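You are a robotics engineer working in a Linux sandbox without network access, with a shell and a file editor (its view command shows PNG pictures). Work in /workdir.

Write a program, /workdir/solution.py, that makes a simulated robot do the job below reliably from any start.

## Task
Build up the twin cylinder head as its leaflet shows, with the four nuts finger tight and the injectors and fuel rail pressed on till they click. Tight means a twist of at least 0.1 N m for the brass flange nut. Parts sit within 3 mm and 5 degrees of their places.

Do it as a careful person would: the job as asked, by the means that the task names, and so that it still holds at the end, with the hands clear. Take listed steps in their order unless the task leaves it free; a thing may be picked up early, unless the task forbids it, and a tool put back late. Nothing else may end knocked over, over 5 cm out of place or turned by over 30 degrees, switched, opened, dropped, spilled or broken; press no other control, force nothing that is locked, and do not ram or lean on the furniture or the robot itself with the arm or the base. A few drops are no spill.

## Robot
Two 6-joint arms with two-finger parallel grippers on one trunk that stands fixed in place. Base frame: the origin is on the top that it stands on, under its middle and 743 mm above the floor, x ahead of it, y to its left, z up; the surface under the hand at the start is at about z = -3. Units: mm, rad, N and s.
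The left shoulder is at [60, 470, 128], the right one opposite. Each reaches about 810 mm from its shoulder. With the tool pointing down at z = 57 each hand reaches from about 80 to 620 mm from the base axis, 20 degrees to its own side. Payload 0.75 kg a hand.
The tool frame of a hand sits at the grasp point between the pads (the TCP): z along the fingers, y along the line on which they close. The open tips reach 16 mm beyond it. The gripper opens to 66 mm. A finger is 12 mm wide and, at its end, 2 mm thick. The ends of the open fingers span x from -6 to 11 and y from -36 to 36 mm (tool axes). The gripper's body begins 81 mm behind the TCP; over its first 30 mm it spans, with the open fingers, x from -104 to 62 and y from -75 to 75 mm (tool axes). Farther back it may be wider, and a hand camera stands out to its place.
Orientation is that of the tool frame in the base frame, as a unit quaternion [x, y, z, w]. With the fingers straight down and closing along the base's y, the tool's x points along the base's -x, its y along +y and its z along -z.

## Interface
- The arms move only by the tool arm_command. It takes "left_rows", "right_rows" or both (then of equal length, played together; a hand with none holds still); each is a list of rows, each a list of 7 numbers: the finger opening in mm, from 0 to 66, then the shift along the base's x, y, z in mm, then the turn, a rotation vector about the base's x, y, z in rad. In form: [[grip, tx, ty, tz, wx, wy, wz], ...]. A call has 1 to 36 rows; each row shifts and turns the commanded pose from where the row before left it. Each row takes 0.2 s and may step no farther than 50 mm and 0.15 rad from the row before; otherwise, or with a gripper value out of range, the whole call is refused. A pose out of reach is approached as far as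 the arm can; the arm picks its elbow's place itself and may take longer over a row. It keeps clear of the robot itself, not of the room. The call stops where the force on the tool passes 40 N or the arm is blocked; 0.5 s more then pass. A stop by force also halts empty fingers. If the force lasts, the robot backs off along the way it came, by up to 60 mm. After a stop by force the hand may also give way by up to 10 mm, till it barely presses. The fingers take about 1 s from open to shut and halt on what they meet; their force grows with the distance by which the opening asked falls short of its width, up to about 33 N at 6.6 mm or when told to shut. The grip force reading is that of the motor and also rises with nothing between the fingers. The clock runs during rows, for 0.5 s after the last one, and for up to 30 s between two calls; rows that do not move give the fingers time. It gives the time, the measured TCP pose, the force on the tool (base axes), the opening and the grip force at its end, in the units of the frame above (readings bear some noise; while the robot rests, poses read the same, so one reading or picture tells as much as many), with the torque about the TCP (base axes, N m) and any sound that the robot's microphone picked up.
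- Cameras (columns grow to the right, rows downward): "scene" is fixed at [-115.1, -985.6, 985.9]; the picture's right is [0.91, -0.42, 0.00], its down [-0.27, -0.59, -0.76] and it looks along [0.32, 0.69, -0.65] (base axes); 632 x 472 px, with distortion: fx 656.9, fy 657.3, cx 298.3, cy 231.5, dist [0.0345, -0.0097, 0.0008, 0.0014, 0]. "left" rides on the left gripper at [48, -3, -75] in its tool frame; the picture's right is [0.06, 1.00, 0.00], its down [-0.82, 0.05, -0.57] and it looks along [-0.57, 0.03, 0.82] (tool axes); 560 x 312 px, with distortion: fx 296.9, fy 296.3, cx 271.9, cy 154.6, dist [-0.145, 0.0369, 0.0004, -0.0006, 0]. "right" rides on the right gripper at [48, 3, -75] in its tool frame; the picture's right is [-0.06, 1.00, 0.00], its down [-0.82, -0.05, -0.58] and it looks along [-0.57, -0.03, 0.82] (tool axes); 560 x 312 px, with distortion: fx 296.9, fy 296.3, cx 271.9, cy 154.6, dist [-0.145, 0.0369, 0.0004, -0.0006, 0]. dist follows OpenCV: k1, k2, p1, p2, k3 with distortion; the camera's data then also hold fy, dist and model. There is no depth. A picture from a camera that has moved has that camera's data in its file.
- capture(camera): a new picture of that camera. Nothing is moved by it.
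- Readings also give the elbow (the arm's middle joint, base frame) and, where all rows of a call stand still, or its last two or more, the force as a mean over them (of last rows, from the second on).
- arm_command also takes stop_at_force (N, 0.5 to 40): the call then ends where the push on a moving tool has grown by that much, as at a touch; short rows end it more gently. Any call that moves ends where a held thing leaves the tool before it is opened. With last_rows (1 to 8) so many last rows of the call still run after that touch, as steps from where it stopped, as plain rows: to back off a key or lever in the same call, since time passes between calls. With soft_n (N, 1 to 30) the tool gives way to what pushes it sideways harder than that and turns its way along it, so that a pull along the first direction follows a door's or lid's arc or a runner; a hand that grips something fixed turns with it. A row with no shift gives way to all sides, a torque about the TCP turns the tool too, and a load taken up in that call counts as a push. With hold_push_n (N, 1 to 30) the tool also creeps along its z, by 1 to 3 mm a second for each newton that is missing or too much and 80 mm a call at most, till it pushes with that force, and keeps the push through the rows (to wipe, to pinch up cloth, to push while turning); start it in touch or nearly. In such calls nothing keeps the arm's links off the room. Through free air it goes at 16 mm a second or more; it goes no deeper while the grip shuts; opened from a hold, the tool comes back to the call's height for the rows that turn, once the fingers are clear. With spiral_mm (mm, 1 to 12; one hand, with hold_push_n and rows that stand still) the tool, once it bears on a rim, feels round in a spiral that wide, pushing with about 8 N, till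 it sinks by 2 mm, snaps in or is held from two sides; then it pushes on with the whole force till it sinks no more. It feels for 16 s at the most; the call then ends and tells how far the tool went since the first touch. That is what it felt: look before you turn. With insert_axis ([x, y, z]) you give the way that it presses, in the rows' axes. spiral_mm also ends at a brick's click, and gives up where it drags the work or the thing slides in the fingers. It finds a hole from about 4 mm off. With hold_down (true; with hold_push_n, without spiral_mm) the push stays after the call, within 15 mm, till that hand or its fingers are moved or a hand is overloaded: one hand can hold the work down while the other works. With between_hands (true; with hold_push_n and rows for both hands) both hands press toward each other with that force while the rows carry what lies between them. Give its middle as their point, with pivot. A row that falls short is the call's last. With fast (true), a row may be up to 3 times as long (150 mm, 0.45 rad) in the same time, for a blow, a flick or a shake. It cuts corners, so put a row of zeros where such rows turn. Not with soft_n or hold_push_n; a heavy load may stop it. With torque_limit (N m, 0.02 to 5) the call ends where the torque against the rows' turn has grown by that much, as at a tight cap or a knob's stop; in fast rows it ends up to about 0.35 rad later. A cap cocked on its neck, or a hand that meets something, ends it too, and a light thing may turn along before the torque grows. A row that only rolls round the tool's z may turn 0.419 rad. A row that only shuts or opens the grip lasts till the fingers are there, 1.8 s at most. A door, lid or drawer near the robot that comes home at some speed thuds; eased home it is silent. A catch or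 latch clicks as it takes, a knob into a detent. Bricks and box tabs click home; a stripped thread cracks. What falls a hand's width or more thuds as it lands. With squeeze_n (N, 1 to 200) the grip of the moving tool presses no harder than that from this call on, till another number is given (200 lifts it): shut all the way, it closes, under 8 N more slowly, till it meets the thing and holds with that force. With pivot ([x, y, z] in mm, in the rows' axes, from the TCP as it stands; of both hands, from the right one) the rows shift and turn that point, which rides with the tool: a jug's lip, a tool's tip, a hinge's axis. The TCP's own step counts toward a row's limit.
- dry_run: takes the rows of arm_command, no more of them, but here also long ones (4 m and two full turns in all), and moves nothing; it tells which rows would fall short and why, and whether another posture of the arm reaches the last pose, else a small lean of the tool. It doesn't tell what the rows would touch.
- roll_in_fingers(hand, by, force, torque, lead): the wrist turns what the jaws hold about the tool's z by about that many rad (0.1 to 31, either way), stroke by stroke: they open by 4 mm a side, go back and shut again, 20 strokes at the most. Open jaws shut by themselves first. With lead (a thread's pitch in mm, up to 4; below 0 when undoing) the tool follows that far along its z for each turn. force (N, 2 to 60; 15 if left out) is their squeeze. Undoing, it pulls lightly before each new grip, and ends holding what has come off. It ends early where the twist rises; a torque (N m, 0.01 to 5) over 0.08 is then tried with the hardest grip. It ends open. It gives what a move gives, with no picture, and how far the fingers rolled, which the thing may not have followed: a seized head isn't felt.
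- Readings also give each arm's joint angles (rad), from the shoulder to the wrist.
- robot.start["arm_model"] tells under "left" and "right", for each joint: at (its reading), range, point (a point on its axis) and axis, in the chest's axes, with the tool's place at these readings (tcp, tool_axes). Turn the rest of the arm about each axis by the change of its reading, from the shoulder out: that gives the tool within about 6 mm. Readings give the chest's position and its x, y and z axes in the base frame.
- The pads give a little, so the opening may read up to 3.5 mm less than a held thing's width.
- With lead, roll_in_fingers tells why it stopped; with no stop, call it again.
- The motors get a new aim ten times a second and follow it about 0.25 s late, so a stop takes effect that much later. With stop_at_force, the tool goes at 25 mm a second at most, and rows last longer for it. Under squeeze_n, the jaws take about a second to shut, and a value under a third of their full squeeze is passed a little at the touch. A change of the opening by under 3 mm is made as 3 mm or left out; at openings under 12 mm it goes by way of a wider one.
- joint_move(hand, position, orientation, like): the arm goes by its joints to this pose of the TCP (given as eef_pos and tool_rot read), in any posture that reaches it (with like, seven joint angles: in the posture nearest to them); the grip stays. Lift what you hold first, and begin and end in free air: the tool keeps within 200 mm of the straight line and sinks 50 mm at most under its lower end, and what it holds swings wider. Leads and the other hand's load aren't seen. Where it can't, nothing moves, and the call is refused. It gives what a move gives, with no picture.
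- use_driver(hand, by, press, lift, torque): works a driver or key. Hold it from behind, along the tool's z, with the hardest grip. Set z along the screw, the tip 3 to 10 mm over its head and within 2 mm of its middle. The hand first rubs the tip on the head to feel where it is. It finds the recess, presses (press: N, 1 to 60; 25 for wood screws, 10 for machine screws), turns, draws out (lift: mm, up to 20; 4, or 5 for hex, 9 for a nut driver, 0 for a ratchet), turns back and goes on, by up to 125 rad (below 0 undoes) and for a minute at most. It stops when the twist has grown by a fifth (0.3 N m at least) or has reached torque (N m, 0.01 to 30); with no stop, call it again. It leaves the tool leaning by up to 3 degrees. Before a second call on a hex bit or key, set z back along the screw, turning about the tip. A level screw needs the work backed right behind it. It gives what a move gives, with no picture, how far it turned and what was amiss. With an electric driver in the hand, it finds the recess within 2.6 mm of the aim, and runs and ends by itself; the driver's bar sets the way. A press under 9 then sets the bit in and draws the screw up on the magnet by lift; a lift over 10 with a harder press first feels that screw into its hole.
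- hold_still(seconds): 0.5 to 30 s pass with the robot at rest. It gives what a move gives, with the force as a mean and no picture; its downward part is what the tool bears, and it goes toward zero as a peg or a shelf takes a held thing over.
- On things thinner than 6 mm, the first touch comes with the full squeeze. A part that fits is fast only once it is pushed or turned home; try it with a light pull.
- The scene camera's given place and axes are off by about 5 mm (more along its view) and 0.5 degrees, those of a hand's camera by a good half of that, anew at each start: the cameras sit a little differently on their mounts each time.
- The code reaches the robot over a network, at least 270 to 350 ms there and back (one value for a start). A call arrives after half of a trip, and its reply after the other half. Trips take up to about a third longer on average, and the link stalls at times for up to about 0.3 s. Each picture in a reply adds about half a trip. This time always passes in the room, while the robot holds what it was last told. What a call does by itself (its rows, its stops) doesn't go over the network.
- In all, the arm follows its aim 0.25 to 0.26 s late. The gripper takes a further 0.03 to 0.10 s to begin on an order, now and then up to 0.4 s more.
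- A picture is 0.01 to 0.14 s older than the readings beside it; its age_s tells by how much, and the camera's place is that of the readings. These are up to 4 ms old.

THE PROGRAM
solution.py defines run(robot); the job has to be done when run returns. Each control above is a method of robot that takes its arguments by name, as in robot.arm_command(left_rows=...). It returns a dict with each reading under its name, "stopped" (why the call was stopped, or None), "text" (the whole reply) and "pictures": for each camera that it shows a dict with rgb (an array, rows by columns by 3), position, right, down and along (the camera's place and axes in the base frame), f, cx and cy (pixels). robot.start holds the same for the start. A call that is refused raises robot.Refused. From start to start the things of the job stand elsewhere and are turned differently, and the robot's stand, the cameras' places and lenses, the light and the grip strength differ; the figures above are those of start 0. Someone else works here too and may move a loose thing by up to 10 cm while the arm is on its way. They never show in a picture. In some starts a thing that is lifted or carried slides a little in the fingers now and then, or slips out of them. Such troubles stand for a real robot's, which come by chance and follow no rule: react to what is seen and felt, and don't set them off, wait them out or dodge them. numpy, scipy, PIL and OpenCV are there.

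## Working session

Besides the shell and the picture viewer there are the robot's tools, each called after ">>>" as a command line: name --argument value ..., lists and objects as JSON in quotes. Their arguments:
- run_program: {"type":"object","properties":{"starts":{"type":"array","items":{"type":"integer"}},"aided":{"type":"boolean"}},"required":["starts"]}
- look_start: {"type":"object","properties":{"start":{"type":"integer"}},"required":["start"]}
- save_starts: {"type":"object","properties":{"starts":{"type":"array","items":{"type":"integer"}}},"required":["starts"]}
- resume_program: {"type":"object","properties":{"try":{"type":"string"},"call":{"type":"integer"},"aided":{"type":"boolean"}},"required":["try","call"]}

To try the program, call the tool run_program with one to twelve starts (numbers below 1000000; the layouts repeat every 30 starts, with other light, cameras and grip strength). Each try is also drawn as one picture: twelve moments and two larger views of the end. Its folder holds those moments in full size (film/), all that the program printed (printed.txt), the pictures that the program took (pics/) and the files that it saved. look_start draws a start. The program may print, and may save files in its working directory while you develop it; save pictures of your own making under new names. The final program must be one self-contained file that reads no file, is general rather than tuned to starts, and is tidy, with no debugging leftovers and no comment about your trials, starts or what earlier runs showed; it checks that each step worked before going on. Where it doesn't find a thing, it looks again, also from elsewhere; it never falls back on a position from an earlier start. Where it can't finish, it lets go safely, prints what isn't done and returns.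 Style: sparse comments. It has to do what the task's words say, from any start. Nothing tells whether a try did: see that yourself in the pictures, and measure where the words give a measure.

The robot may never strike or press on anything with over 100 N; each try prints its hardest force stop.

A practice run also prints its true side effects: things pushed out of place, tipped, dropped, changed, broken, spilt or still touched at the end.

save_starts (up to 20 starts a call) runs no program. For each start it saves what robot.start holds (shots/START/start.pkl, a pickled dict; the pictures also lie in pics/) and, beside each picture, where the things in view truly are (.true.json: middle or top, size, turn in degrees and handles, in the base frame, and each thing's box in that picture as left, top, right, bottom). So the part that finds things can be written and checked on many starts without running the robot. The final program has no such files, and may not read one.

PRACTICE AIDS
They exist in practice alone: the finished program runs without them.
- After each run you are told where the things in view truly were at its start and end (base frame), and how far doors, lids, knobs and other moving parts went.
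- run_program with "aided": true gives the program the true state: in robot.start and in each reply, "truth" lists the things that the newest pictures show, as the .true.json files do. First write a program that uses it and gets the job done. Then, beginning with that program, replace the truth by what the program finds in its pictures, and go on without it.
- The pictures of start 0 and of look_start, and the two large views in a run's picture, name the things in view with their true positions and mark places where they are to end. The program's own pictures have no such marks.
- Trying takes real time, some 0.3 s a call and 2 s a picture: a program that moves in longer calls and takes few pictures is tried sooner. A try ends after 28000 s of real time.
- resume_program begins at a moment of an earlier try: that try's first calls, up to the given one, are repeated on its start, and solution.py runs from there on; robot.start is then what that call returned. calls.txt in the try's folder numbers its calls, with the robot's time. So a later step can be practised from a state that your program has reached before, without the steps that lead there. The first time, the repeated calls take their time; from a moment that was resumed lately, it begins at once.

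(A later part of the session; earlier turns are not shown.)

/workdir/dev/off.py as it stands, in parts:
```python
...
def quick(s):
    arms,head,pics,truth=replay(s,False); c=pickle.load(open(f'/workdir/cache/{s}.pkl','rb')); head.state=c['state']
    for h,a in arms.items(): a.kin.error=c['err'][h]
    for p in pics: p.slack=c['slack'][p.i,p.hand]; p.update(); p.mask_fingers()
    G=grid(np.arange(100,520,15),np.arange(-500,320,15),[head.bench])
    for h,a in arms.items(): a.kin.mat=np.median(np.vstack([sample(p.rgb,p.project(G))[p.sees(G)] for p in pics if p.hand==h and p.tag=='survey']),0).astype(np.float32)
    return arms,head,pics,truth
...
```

```bash
cd /workdir/dev && for f in shapes.py fitshape.py off.py sh.py cache.py /tmp/fs.py /tmp/a.py; do echo "#### $f"; cat $f; done; ls ../runs | tr '\n' ' '
```

```text
#### shapes.py
from off import *
ALONG=turn(1,np.pi/2)
def tappet(k,r=16.1,h=26.1,c=.8,s=12.7):
    return Shape(k,[(lathe((r,0),(r,h-c/2)),STEEL)],[(shift(z=h),s)],2.5)
def nut(k,f=8.5,fh=1.8,r=7.5,h=13,b=4):
    return Shape(k,[(lathe((f,0),(f,fh)),BRASS),(lathe((r,fh),(r,h),sides=6),BRASS)],[(shift(z=h),b),(DOWN,b)],1.2)
def cap(k,r=9.1,d=23,h=19.1,b=4.4,e=23.2):
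    end=lathe((r,0),(r,h))
    return Shape(k,[(np.vstack([end+d*EX,end-d*EX]),STEEL)],[(shift(x,0,h),b) for x in(-e,e)],2.5)
def injector(k,r=10.6,z0=13.5,z1=43,z2=51.5,r2=8.75,s=6.6,L=66.3,c0=35,c1=47,cx=19,cy=5.5):
    return Shape(k,[(lathe((r-1,z0),(r,z0+2),(r,z1),(r2,z2)),GREEN),(lathe((s-1.2,0),(s,2),(s,L-2),(s-1.2,L)),STEEL),(grid([5,cx],[-cy,cy],[c0,c1]),DARK)],[],2.5)
def rail(k,L=63,w=8,h=8,c=2.5,cr=11,cz=-20,ct=-4,d=40,br=6.5,bl=70.3):
    return Shape(k,[(np.vstack([grid([-L,L],[-w,w],[c-h,h-c]),grid([-L,L],[c-w,w-c],[-h,h])]),RED),(apply(ALONG,lathe((br,-bl),(br,bl),sides=6)),BRASS)]+[(lathe((cr,cz),(cr,ct))+x*EX,RED) for x in(-d,d)],[(shift(x,0,cz)@DOWN,7.3) for x in(-d,d)],3.5)
def camshaft(k,r=10.45,b=15.6,n=6.15,nd=16.4,w=6.85,a1=50,a2=-52,a3=85,a4=-80,x1=59.3,x2=21,j=12.3,g0=-140,g1=-125.3,gr=30.8,c0=-108.5,c1=-104.4,c2=-84.1,c3=-80,cr=15.65,e0=83,e1=108.1,e2=116):
    rod=lambda r,a,b:apply(ALONG,lathe((r,a),(r,b)))
    S=[(rod(r,g1,e2),DARK),(rod(gr,g0,g1),DARK),(rod(cr,c0,c1),STEEL),(rod(j,c1,c2),STEEL),(rod(cr,c2,c3),STEEL),(rod(j,e0,e1),STEEL)]
    for x,a in zip((-x1,-x2,x2,x1),(a1,a2,a3,a4)): S.append((apply(turn(0,-np.radians(a)),np.vstack([rod(b,x-w,x+w),rod(n,x-w,x+w)+nd*EZ])),STEEL))
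    return Shape(k,S,[],4)
def frame(x,z,p):
    T=shift(*p); T[:3,:3]=np.array([x,np.cross(z,x),z]).T; return T
def true_pose(t,k,bench):
    n=t['name']; y=np.radians(t['yaw']); c=np.r_[t['centre'][:2],bench]
    if 'tappet' in n or 'nut' in n: return shift(*c)@turn(2,y)
    if 'cap' in n: return shift(*c)@turn(2,y+np.pi/2)
    if 'injector' in n:
        u=turn(2,y-np.pi/2)[:3,0]; return frame(np.cross(EZ,u),u,c+10.6*k*EZ)@shift(-4.3*k,0,-33.15*k)
    if 'rail' in n: return shift(*c)@shift(z=9*k)@turn(2,y)@turn(0,np.radians(97))@shift(z=6*k)
    return shift(*t['centre'])@turn(2,y)@turn(1,.08 if t['centre'][2]-bench<32*k else 0)@shift(17*k)
def draw(p,shape,poses,size=400,pad=12):
    uv=p.project(apply(poses[-1],shape.corners)); lo=np.clip(uv.min(0)-pad,0,[550,300]).astype(int); hi=np.clip(uv.max(0)+pad,lo+8,[560,312]).astype(int)
    sc=size/max(hi-lo); im=cv2.resize(np.ascontiguousarray(p.rgb[lo[1]:hi[1],lo[0]:hi[0],::-1]),None,fx=sc,fy=sc,interpolation=cv2.INTER_CUBIC); im=(255*(im/255)**.7).astype(np.uint8)
    for T,col in zip(poses[::-1],[(255,255,0),(255,0,255)]):
        for u in (p.project(apply(T,shape.seen_edges(p,T)[0]))-lo+.5)*sc-.5: cv2.circle(im,tuple(np.clip(u,-999,9999).round().astype(int).tolist()),1 if size>250 else 0,col,-1)
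    return im
MAKE=dict(tappet=tappet,nut=nut,cap=cap,injector=injector,rail=rail,camshaft=camshaft)
def kind(t): return t['name'].split()[-1]
def samples():
    if not os.path.exists('/tmp/samples.pkl'):
        out=[]
        for s in range(30):
            arms,head,pics,truth=quick(s)
            for p in pics:
                if p.tag in('far','near'):
                    t=p.info['thing']; c=[x for x in p.truth if x['name']==t['name'] and norm(np.subtract(x['centre'],t['centre']))<4]
                    if c: out.append((s,p,c[0],head.size,head.bench-.5))
        pickle.dump(out,open('/tmp/samples.pkl','wb'))
    return pickle.load(open('/tmp/samples.pkl','rb'))
#### fitshape.py
import sys,time,inspect
from shapes import *
S=samples(); ims=[]
def soft(sh,p,T):
    pts,st,w=sh.seen_edges(p,T); uv,n,l=trace(p,T,pts,st); m,c=edge_offsets(p,uv,n,3); ok=sample(p.clear,uv)>0
    return (w*l*ok*np.minimum(c/.12,1)*np.exp(-m**2/1.5)).sum()/(w*l*ok).sum()
for name in sys.argv[1:]:
    sel=[x for x in S if kind(x[2])==name and (x[1].tag=='near' or name in('camshaft','rail'))][:30]
    P={k:v.default for k,v in inspect.signature(MAKE[name]).parameters.items() if k!='k'}; poses=[]
    spread=[5,5,.7 if name!='camshaft' else 1.5,.15 if name in('camshaft','injector') else .01,.01,.05]
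    ax=lambda T:(frame(T[:3,2],EZ,T[:3,3]) if name=='injector' else frame(unit(T[:3,0]*[1,1,0]),EZ,T[:3,3]))[:3,:3]
    for s,p,t,k,b in sel:
        sh=MAKE[name](k); T=true_pose(t,k,b); T=search(sh,p,[T@turn(0,r) for r in((-.2,0,.2) if name=='camshaft' else(0,))],8)[0]; poses.append(T)
    def total(P):
        base=MAKE[name](1.,**P); out=[]
        for (s,p,t,k,b),T in zip(sel,fit):
            sh=Fake.__new__(Fake); sh=object.__new__(Shape); sh.__dict__=dict(base.__dict__); sh.edges=base.edges*np.array([k,k,1,1])[:,None]; sh.planes=[x*[1,1,1,k] for x in base.planes]
            out.append(soft(sh,p,T))
        return np.mean(out)
    for x in sel: x[1].__class__=type('P',(Picture,),{'smooth':x[1].smooth})
    for step in (1,.6,.3,.15):
        fit=[refine(MAKE[name](k,**P),[p],T,spread,ax(T),(3,2,2)) for (s,p,t,k,b),T in zip(sel,poses)]
        cur=total(P)
        for key in P:
            for sg in (1,-1):
                for n in range(3):
                    Q=dict(P); Q[key]+=sg*step*(5 if key[0]=='a' else 1); v=total(Q)
                    if v>cur+1e-4: P,cur=Q,v
                    else: break
                if n: break
    print(name,round(cur,3),','.join(f'{k}={round(v,2)}' for k,v in P.items()))
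    print(np.mean([between(np.eye(4),inv(true_pose(t,k,b))@F) for (s,p,t,k,b),F in zip(sel,fit)],0))
    if name=='camshaft': print([(t['tilt'],int(np.degrees(np.arctan2(F[2,1],F[2,2])))) for (s,p,t,k,b),F in zip(sel,fit)])
    ims+=[draw(p,MAKE[name](k,**P),[F],330) for (s,p,t,k,b),F in list(zip(sel,fit))[:4]]
cv2.imwrite('/workdir/v/a.jpg',mont(ims,6,1))
#### off.py
import sys,glob,pickle,os; sys.path.insert(0,'/workdir/dev')
from sol import *
from mont import mont
np.set_printoptions(precision=2,suppress=True,linewidth=200)
def runof(s): return sorted(glob.glob(f'/workdir/runs/01[3-6]_start{s}'))[-1]
def unpack(p): return {**p,'rgb':cv2.imdecode(p['rgb'],1)[...,::-1]}
class Fake: pass
def replay(run,calibrate=True):
    run=runof(run) if isinstance(run,int) else '/workdir/runs/'+run
    L=pickle.load(open(run+'/log.pkl','rb')); r=Fake(); r.start=dict(L[0][2]); r.start['pictures']={c:unpack(p) for c,p in r.start['pictures'].items()}
    arms={h:Arm(r,h) for h in SIDE}; pics=[]; truth=[]
    for i,(n,k,rep,tag) in enumerate(L):
        if 'left_finger_gap' in rep: st=rep
        for c,p in rep['pictures'].items():
            if c in arms:
                P=Picture(unpack(p),arms[c].kin,st[c+'_finger_gap']); P.i=i; P.hand=c; P.tag=tag.get('tag','start' if i==0 else ''); P.info=tag; P.truth=rep.get('truth'); pics.append(P)
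        if i<84:
          for t in rep.get('truth') or []:
            if not any(o['name']==t['name'] and norm(np.subtract(o['centre'],t['centre']))<4 for o in truth): truth.append(t)
    head=Head()
    if calibrate:
      for h,a in arms.items():
        own=[p for p in pics if p.hand==h]; sv=[p for p in own if p.tag in('start','survey')]
        head.tips[a.kin]=(sv[0],finger_tips(sv))
        for p in sv: head.observe(p,True)
        head.adjust(4)
        for p in own:
            if p.tag=='cal': head.observe(p,True)
        head.adjust(3)
        for p in own:
            if p.tag in('start','survey','cal'): head.observe(p)
        head.adjust(3)
      for p in pics: p.update(); p.mask_fingers()
    return arms,head,pics,truth
def quick(s):
    arms,head,pics,truth=replay(s,False); c=pickle.load(open(f'/workdir/cache/{s}.pkl','rb')); head.state=c['state']
    for h,a in arms.items(): a.kin.error=c['err'][h]
    for p in pics: p.slack=c['slack'][p.i,p.hand]; p.update(); p.mask_fingers()
    G=grid(np.arange(100,520,15),np.arange(-500,320,15),[head.bench])
    for h,a in arms.items(): a.kin.mat=np.median(np.vstack([sample(p.rgb,p.project(G))[p.sees(G)] for p in pics if p.hand==h and p.tag=='survey']),0).astype(np.float32)
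    return arms,head,pics,truth
def ortho(p,T,w,h,ppm,ticks=10):
    g=grid((np.arange(int(h*ppm))[::-1]+.5)/ppm-h/2,(np.arange(int(w*ppm))+.5)/ppm-w/2,[0])[:,[1,0,2]]
    uv=p.project(apply(T,g)).astype(np.float32).reshape(int(h*ppm),int(w*ppm),2)
    im=cv2.remap(np.ascontiguousarray(p.rgb[...,::-1]),uv,None,cv2.INTER_CUBIC)
    im=(255*(im/255)**.75).astype(np.uint8)
    if ticks:
        for x in range(-int(w/2/ticks)*ticks,int(w/2)+1,ticks):
            for y in range(-int(h/2/ticks)*ticks,int(h/2)+1,ticks): cv2.circle(im,(int((x+w/2)*ppm),int((h/2-y)*ppm)),2 if x%50==0 and y==0 else 1,(255,255,0),-1)
    return im
#### sh.py
import sys,pickle,cv2,glob; sys.path.insert(0,'/workdir/dev')
from mont import mont
run=glob.glob('/workdir/runs/'+sys.argv[1])[0]; cols=int(sys.argv[2]); sc=float(sys.argv[3]); L=pickle.load(open(run+'/log.pkl','rb'))
ids=[]
for a in sys.argv[4:]:
    if '-' in a: x,y=map(int,a.split('-')); ids+=range(x,min(y+1,len(L)))
    else: ids.append(int(a))
S=[(f"{i} {L[i][3].get('tag','')}",cv2.imdecode(p['rgb'],1)) for i in ids for p in L[i][2]['pictures'].values()]
cv2.imwrite('/workdir/v/a.jpg',mont([s[1] for s in S],cols,sc,[s[0] for s in S]))
#### cache.py
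from off import *
os.makedirs('/workdir/cache',exist_ok=True)
for s in range(30):
    arms,head,pics,truth=replay(s)
    pickle.dump(dict(state=head.state,err={h:a.kin.error for h,a in arms.items()},truth=truth,slack={(p.i,p.hand):p.slack for p in pics}),open(f'/workdir/cache/{s}.pkl','wb'))
#### /tmp/fs.py
import sys,time,inspect
from shapes import *
S=samples(); ims=[]
def soft(sh,p,T):
    pts,st,w=sh.seen_edges(p,T); uv,n,l=trace(p,T,pts,st); m,c=edge_offsets(p,uv,n,3); ok=sample(p.clear,uv)>0
    return (w*l*ok*np.minimum(c/.12,1)*np.exp(-m**2/1.5)).sum()/(w*l*ok).sum()
for name in sys.argv[1:]:
    sel=[x for x in S if kind(x[2])==name and x[2]['tilt']==0][:30]
    P={k:v.default for k,v in inspect.signature(MAKE[name]).parameters.items() if k!='k'}; poses=[]
    spread=[5,5,.7 if name!='camshaft' else 1.5,.005 if name in('camshaft','injector') else .01,.01,.05]
    ax=lambda T:(frame(T[:3,2],EZ,T[:3,3]) if name=='injector' else frame(unit(T[:3,0]*[1,1,0]),EZ,T[:3,3]))[:3,:3]
    for s,p,t,k,b in sel:
        sh=MAKE[name](k); T=true_pose(t,k,b); T=search(sh,p,[T@turn(0,r) for r in((0,) if name=='camshaft' else(0,))],8)[0]; poses.append(T)
    def total(P):
        base=MAKE[name](1.,**P); out=[]
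        for (s,p,t,k,b),T in zip(sel,fit):
            sh=Fake.__new__(Fake); sh=object.__new__(Shape); sh.__dict__=dict(base.__dict__); sh.edges=base.edges*np.array([k,k,1,1])[:,None]; sh.planes=[x*[1,1,1,k] for x in base.planes]
            out.append(soft(sh,p,T))
        return np.mean(out)
    for x in sel: x[1].__class__=type('P',(Picture,),{'smooth':x[1].smooth})
    for step in (1.5,1,.6,.3,.15):
        fit=[refine(MAKE[name](k,**P),[p],T,spread,ax(T),(3,2,2)) for (s,p,t,k,b),T in zip(sel,poses)]
        cur=total(P)
        for key in P:
            for sg in (1,-1):
                for n in range(3):
                    Q=dict(P); Q[key]+=sg*step*(5 if key[0]=='a' else 1); v=total(Q)
                    if v>cur+1e-4: P,cur=Q,v
                    else: break
                if n: break
    print(name,round(cur,3),','.join(f'{k}={round(v,2)}' for k,v in P.items()))
    print(np.mean([between(np.eye(4),inv(true_pose(t,k,b))@F) for (s,p,t,k,b),F in zip(sel,fit)],0))
    if name=='camshaft': print([(t['tilt'],int(np.degrees(np.arctan2(F[2,1],F[2,2])))) for (s,p,t,k,b),F in zip(sel,fit)])
    ims+=[draw(p,MAKE[name](k,**P),[F],330) for (s,p,t,k,b),F in list(zip(sel,fit))[:4]]
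cv2.imwrite('/workdir/v/a.jpg',mont(ims,6,1))
#### /tmp/a.py
from shapes import *
import time
def mat_mask(p):
    r,g,b=np.log((p.smooth+10)/(p.kin.mat+10)).transpose(2,0,1)
    a,c=cv2.blur(r-g,(3,3)),cv2.blur(b-g,(3,3))
    rough=cv2.morphologyEx(cv2.blur(g,(2,2)),cv2.MORPH_GRADIENT,np.ones((3,3)))
    m=(a>-.22)&(a<.12)&(np.abs(c)<.1)&(a+c<.17)&(g<.4)&(g>-.9)&(rough<.2)&(p.clear>0)
    return cv2.morphologyEx(m.astype(np.uint8),cv2.MORPH_OPEN,np.ones((7,7)))
ims=[];ms=[]
X,Y=np.arange(-50,850,5),np.arange(-750,750,5); Z=np.array([0,10,20,35,50,70,100,140,200,280])
for s in (5,8,21,24,13,29):
    arms,head,pics,truth=quick(s); t0=time.time()
    G=grid(X,Y,Z+head.bench).astype(np.float32); free=np.zeros(len(G),int)
    for p in pics:
        if p.tag in('survey','cal','start'):
            m=mat_mask(p); free+=sample(m,p.project(G))
    free=free.reshape(len(X),len(Y),-1)>0; print(time.time()-t0)
    H=np.where(free.any(2),Z[free.argmax(2)],320)
    im=cv2.applyColorMap((np.sqrt(H/320)*255).astype(np.uint8),cv2.COLORMAP_TURBO); im=cv2.resize(im,None,fx=2,fy=2,interpolation=0)
    px=lambda x,y:(int((y+750)*.4),int((x+50)*.4))
    for t in truth:
        cv2.circle(im,px(*t['centre'][:2]),2,(255,255,255),-1)
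        if t['size'][2]>200: cv2.polylines(im,[np.array([px(*c[:2]) for c in apply(shift(*t['centre'])@turn(2,np.radians(t['yaw'])),np.array([[1,1,0],[1,-1,0],[-1,-1,0],[-1,1,0]])*t['size']/2)])],True,(255,255,255))
    ims.append(im[::-1,::-1].copy())
    p=[p for p in pics if p.tag=='survey'][1 if s%2 else 20]; o=p.rgb[...,::-1].copy(); o[mat_mask(p)>0,0]=255; ms.append(o)
cv2.imwrite('/workdir/v/a.jpg',mont(ims+ms,3,1))
002_start1 004_start25 006_start12 006_start20 006_start42 007_start12 008_start12 008_start72 013_start2 013_start3 014_start0 014_start1 014_start10 014_start11 014_start12 014_start13 014_start4 014_start5 014_start6 014_start7 014_start8 014_start9 015_start14 015_start15 015_start16 015_start17 015_start18 015_start19 015_start20 015_start21 016_start22 016_start23 016_start24 016_start25 016_start26 016_start27 016_start28 016_start29 017_start12 017_start19 018_start1 018_start17 018_start19 018_start23 
```

```bash
cd /workdir/dev && cp /tmp/fs.py fs_tmp.py && cp /tmp/a.py a_tmp.py && (timeout 500 python3 fs_tmp.py camshaft; cp ../v/a.jpg ../v/b.jpg; timeout 200 python3 a_tmp.py)
```

```text
camshaft 0.757 r=10.45,b=15.6,n=6.45,nd=17.0,w=6.85,a1=51.5,a2=-50.5,a3=88.0,a4=-85,x1=59.3,x2=21.15,j=12.6,g0=-140.6,g1=-125.0,gr=31.1,c0=-108.8,c1=-104.4,c2=-84.25,c3=-80.3,cr=15.8,e0=85.85,e1=108.1,e2=115
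[ 1.06  1.25 -0.11  0.   -0.    0.  ]
[(0, 0), (0, 0), (0, 0), (0, 0), (0, 0), (0, 0), (0, 0), (0, 0), (0, 0), (0, 0), (0, 0), (0, 0), (0, 0), (0, 0), (0, 0), (0, 0), (0, 0), (0, 0), (0, 0), (0, 0), (0, 0), (0, 0), (0, 0), (0, 0)]
1.5549297332763672
1.4198887348175049
1.4303922653198242
1.5148885250091553
1.4735398292541504
1.3744816780090332
```

View /workdir/v/a.jpg

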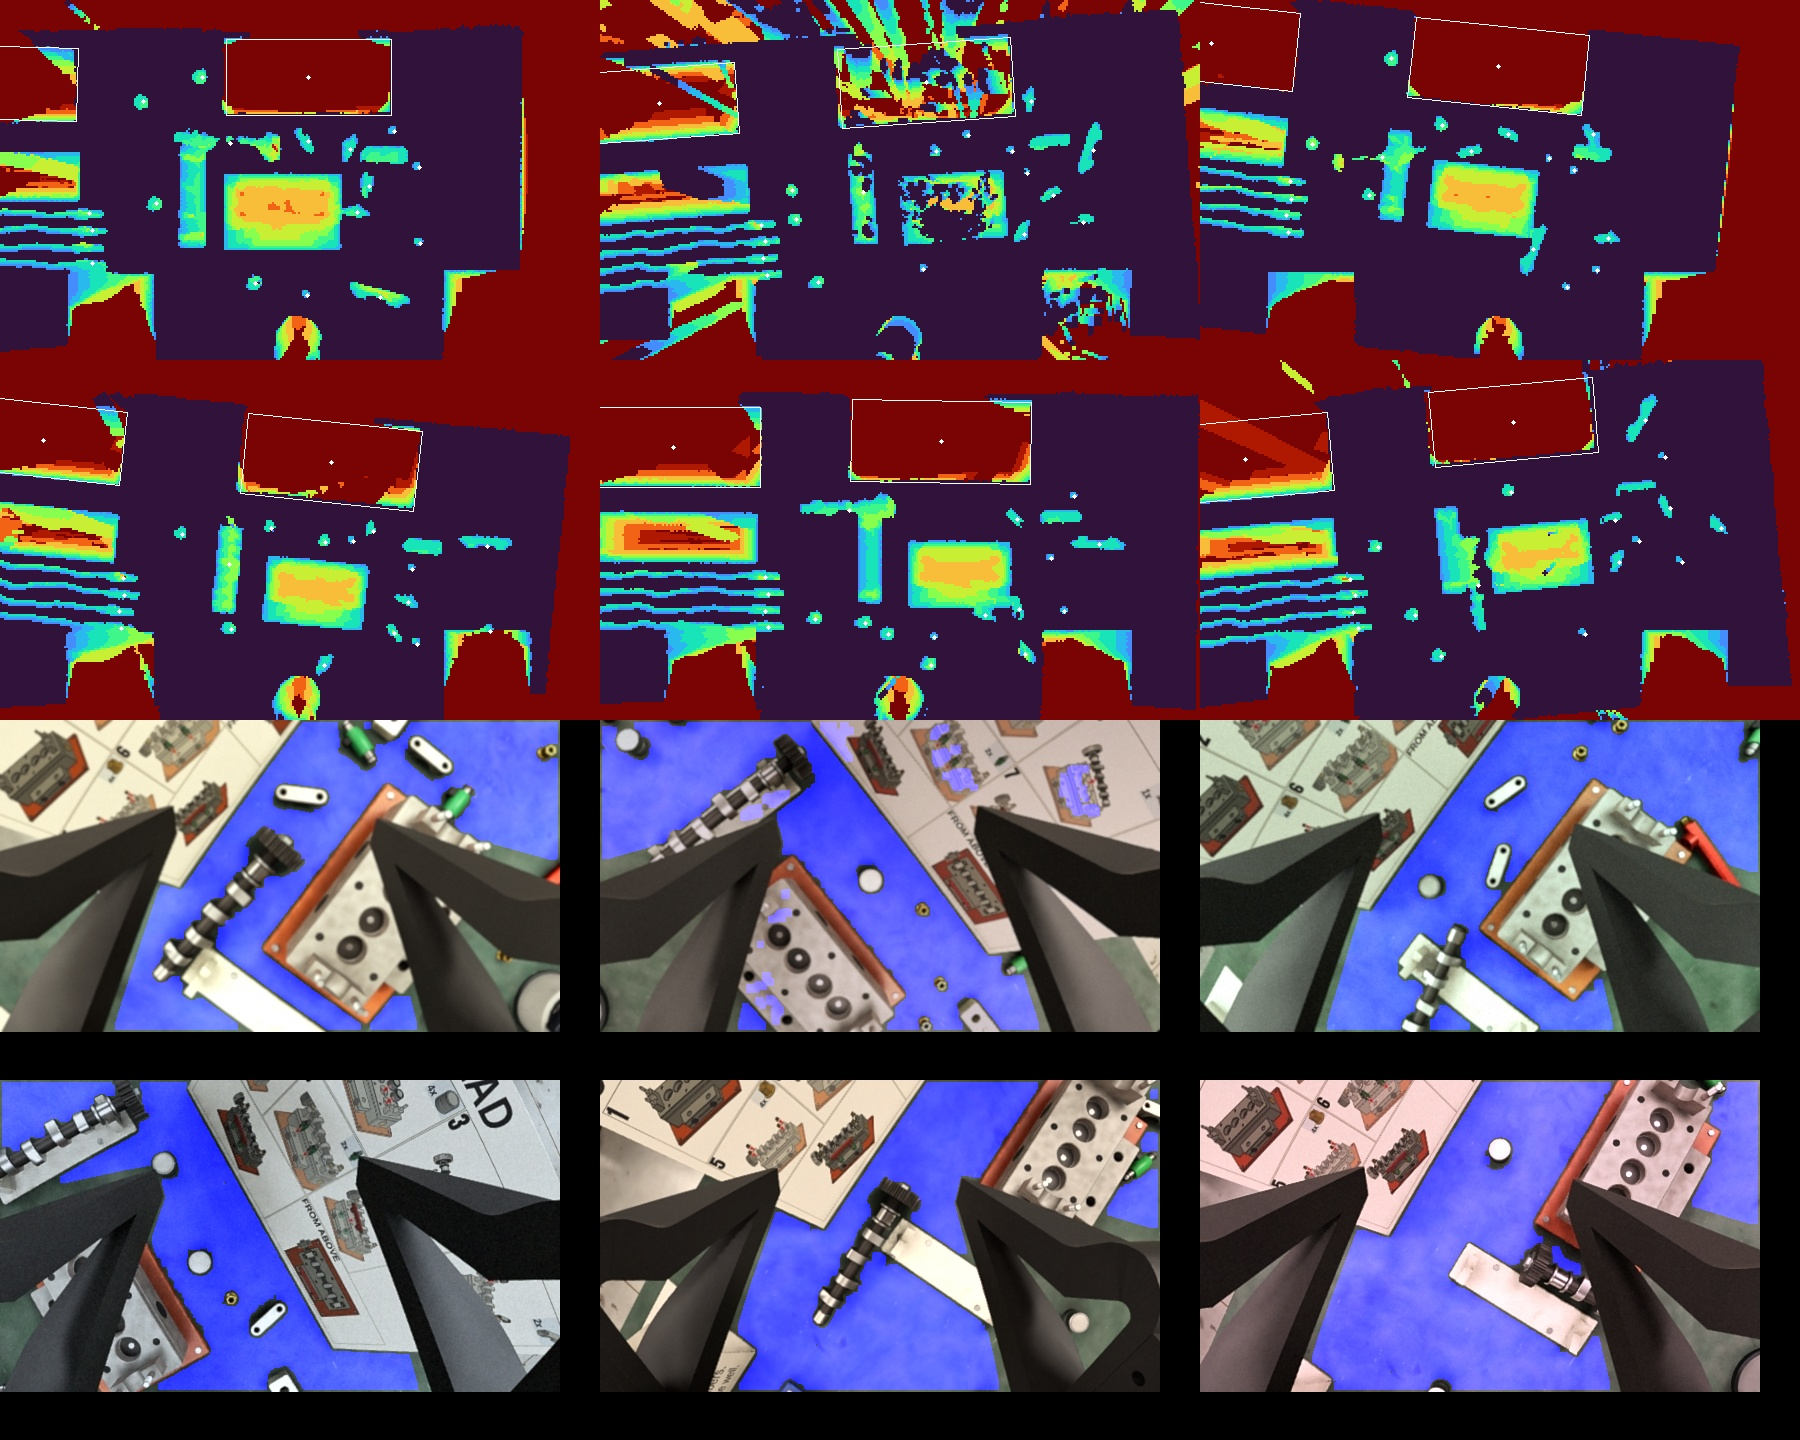

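View /workdir/v/b.jpg

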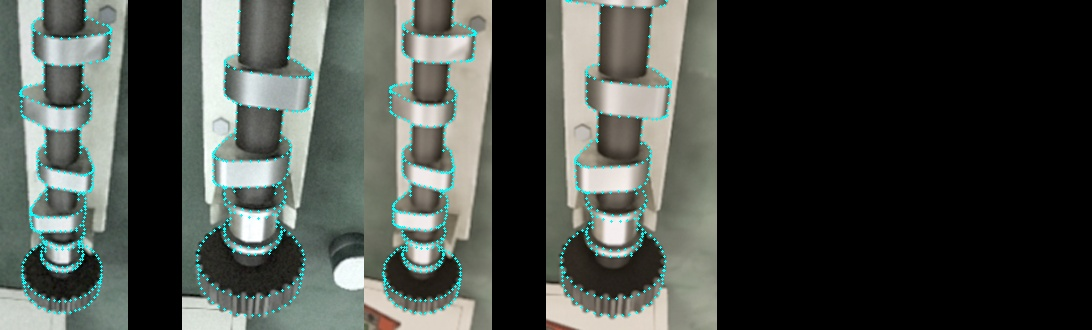

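```bash
cd /workdir && rm dev/fs_tmp.py dev/a_tmp.py && ls runs/018_start17 && cat runs/018_start17/printed.txt | head -30 && cat dev/mont.py && cd dev && python3 -c "
from off import *
arms,head,pics,truth=quick(5)
for t in truth: print(t)
print([(p.hand,p.tag) for p in pics][:50])
"
```

```text
calls.txt
dev.txt
film
film.png
log.pkl
pics
printed.txt
solution.py
import cv2,sys,numpy as np
def mont(files,cols,scale=1.0,labels=None):
    ims=[cv2.imread(f) if isinstance(f,str) else f for f in files]
    ims=[cv2.resize(i,None,fx=scale,fy=scale,interpolation=cv2.INTER_CUBIC if scale>1 else cv2.INTER_AREA) for i in ims]
    h=max(i.shape[0] for i in ims);w=max(i.shape[1] for i in ims)
    rows=(len(ims)+cols-1)//cols
    o=np.zeros((rows*h,cols*w,3),np.uint8)
    for k,i in enumerate(ims):
        r,c=divmod(k,cols); o[r*h:r*h+i.shape[0],c*w:c*w+i.shape[1]]=i
        if labels: cv2.putText(o,str(labels[k]),(c*w+4,r*h+16),0,0.5,(0,255,255),1,cv2.LINE_AA)
    return o
if __name__=='__main__':
    out,cols,scale=sys.argv[1],int(sys.argv[2]),float(sys.argv[3])
    fs=sys.argv[4:]
    cv2.imwrite(out,mont(fs,cols,scale,[f.replace('runs/','').replace('pics/','').replace('.png','')[-30:] for f in fs]))
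{'name': 'shimmed tappet', 'centre': [340.0, 359.0, 11.0], 'size': [34.0, 34.0, 28.0], 'yaw': -15.0, 'tilt': 0, 'foot_top_z': [-3.0, 25.0]}
{'name': 'shimmed tappet', 'centre': [596.0, 391.0, 11.0], 'size': [34.0, 34.0, 28.0], 'yaw': 122.0, 'tilt': 0, 'foot_top_z': [-3.0, 25.0]}
{'name': 'shimmed tappet', 'centre': [141.0, 110.0, 11.0], 'size': [34.0, 34.0, 28.0], 'yaw': 55.0, 'tilt': 0, 'foot_top_z': [-3.0, 25.0]}
{'name': 'shimmed tappet', 'centre': [657.0, 244.0, 11.0], 'size': [34.0, 34.0, 28.0], 'yaw': 87.0, 'tilt': 0, 'foot_top_z': [-3.0, 25.0]}
{'name': 'camshaft', 'centre': [491.0, 173.0, 21.0], 'size': [274.0, 67.0, 67.0], 'yaw': 83.0, 'tilt': 13, 'foot_top_z': [-30.0, 73.0]}
{'name': 'cam bearing cap', 'centre': [495.0, -21.0, 7.0], 'size': [20.0, 69.0, 20.0], 'yaw': -62.0, 'tilt': 0, 'foot_top_z': [-3.0, 17.0]}
{'name': 'cam bearing cap', 'centre': [383.0, -175.0, 7.0], 'size': [20.0, 69.0, 20.0], 'yaw': 88.0, 'tilt': 0, 'foot_top_z': [-3.0, 17.0]}
{'name': 'brass flange nut', 'centre': [112.0, -18.0, 4.0], 'size': [18.0, 18.0, 14.0], 'yaw': -117.0, 'tilt': 0, 'foot_top_z': [-3.0, 11.0]}
{'name': 'brass flange nut', 'centre': [241.0, -301.0, 4.0], 'size': [18.0, 18.0, 14.0], 'yaw': -112.0, 'tilt': 0, 'foot_top_z': [-3.0, 11.0]}
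{'name': 'brass flange nut', 'centre': [430.0, -298.0, 4.0], 'size': [18.0, 18.0, 14.0], 'yaw': 105.0, 'tilt': 0, 'foot_top_z': [-3.0, 11.0]}
{'name': 'brass flange nut', 'centre': [520.0, -237.0, 4.0], 'size': [18.0, 18.0, 14.0], 'yaw': -49.0, 'tilt': 0, 'foot_top_z': [-3.0, 11.0]}
{'name': 'port injector', 'centre': [475.0, -127.0, 7.0], 'size': [22.0, 32.0, 71.0], 'yaw': 69.0, 'tilt': 90, 'foot_top_z': [-7.0, 21.0]}
{'name': 'port injector', 'centre': [318.0, -143.0, 7.0], 'size': [22.0, 32.0, 71.0], 'yaw': -4.0, 'tilt': 90, 'foot_top_z': [-7.0, 21.0]}
{'name': 'fuel rail', 'centre': [106.0, -201.0, 8.0], 'size': [150.0, 24.0, 30.0], 'yaw': 75.0, 'tilt': 97, 'foot_top_z': [-5.0, 22.0]}
{'name': 'cylinder head leaflet', 'centre': [656.0, -22.0, 127.0], 'size': [412.0, 189.0, 261.0], 'yaw': -90.0, 'tilt': 0, 'foot_top_z': [-3.0, 257.0]}
{'name': 'firing order chart', 'centre': [641.0, 755.0, 122.0], 'size': [398.0, 183.0, 252.0], 'yaw': -91.0, 'tilt': 0, 'foot_top_z': [-3.0, 248.0]}
{'name': 'long lead boot', 'centre': [316.0, 526.0, 7.0], 'size': [22.0, 22.0, 76.0], 'yaw': -1.0, 'tilt': 90, 'foot_top_z': [-7.0, 21.0]}
{'name': 'long lead boot', 'centre': [274.0, 518.0, 7.0], 'size': [22.0, 22.0, 76.0], 'yaw': -1.0, 'tilt': 90, 'foot_top_z': [-7.0, 21.0]}
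{'name': 'long lead boot', 'centre': [190.0, 519.0, 7.0], 'size': [22.0, 22.0, 76.0], 'yaw': -1.0, 'tilt': 90, 'foot_top_z': [-7.0, 21.0]}
[('right', 'start'), ('left', 'start'), ('left', 'survey'), ('left', 'survey'), ('left', 'survey'), ('left', 'survey'), ('left', 'survey'), ('left', 'survey'), ('left', 'survey'), ('left', 'survey'), ('left', 'survey'), ('left', 'survey'), ('left', 'survey'), ('left', 'cal'), ('left', 'cal'), ('left', 'cal'), ('left', 'cal'), ('left', 'cal'), ('left', 'cal'), ('left', 'cal'), ('left', 'cal'), ('right', 'survey'), ('right', 'survey'), ('right', 'survey'), ('right', 'survey'), ('right', 'survey'), ('right', 'survey'), ('right', 'survey'), ('right', 'survey'), ('right', 'survey'), ('right', 'survey'), ('right', 'survey'), ('right', 'cal'), ('right', 'cal'), ('right', 'cal'), ('right', 'cal'), ('right', 'cal'), ('right', 'cal'), ('right', 'cal'), ('right', 'cal'), ('left', 'far'), ('left', 'near'), ('right', 'far'), ('right', 'near'), ('right', 'far'), ('right', 'near'), ('right', 'far'), ('right', 'near'), ('right', 'far'), ('right', 'near')]
```

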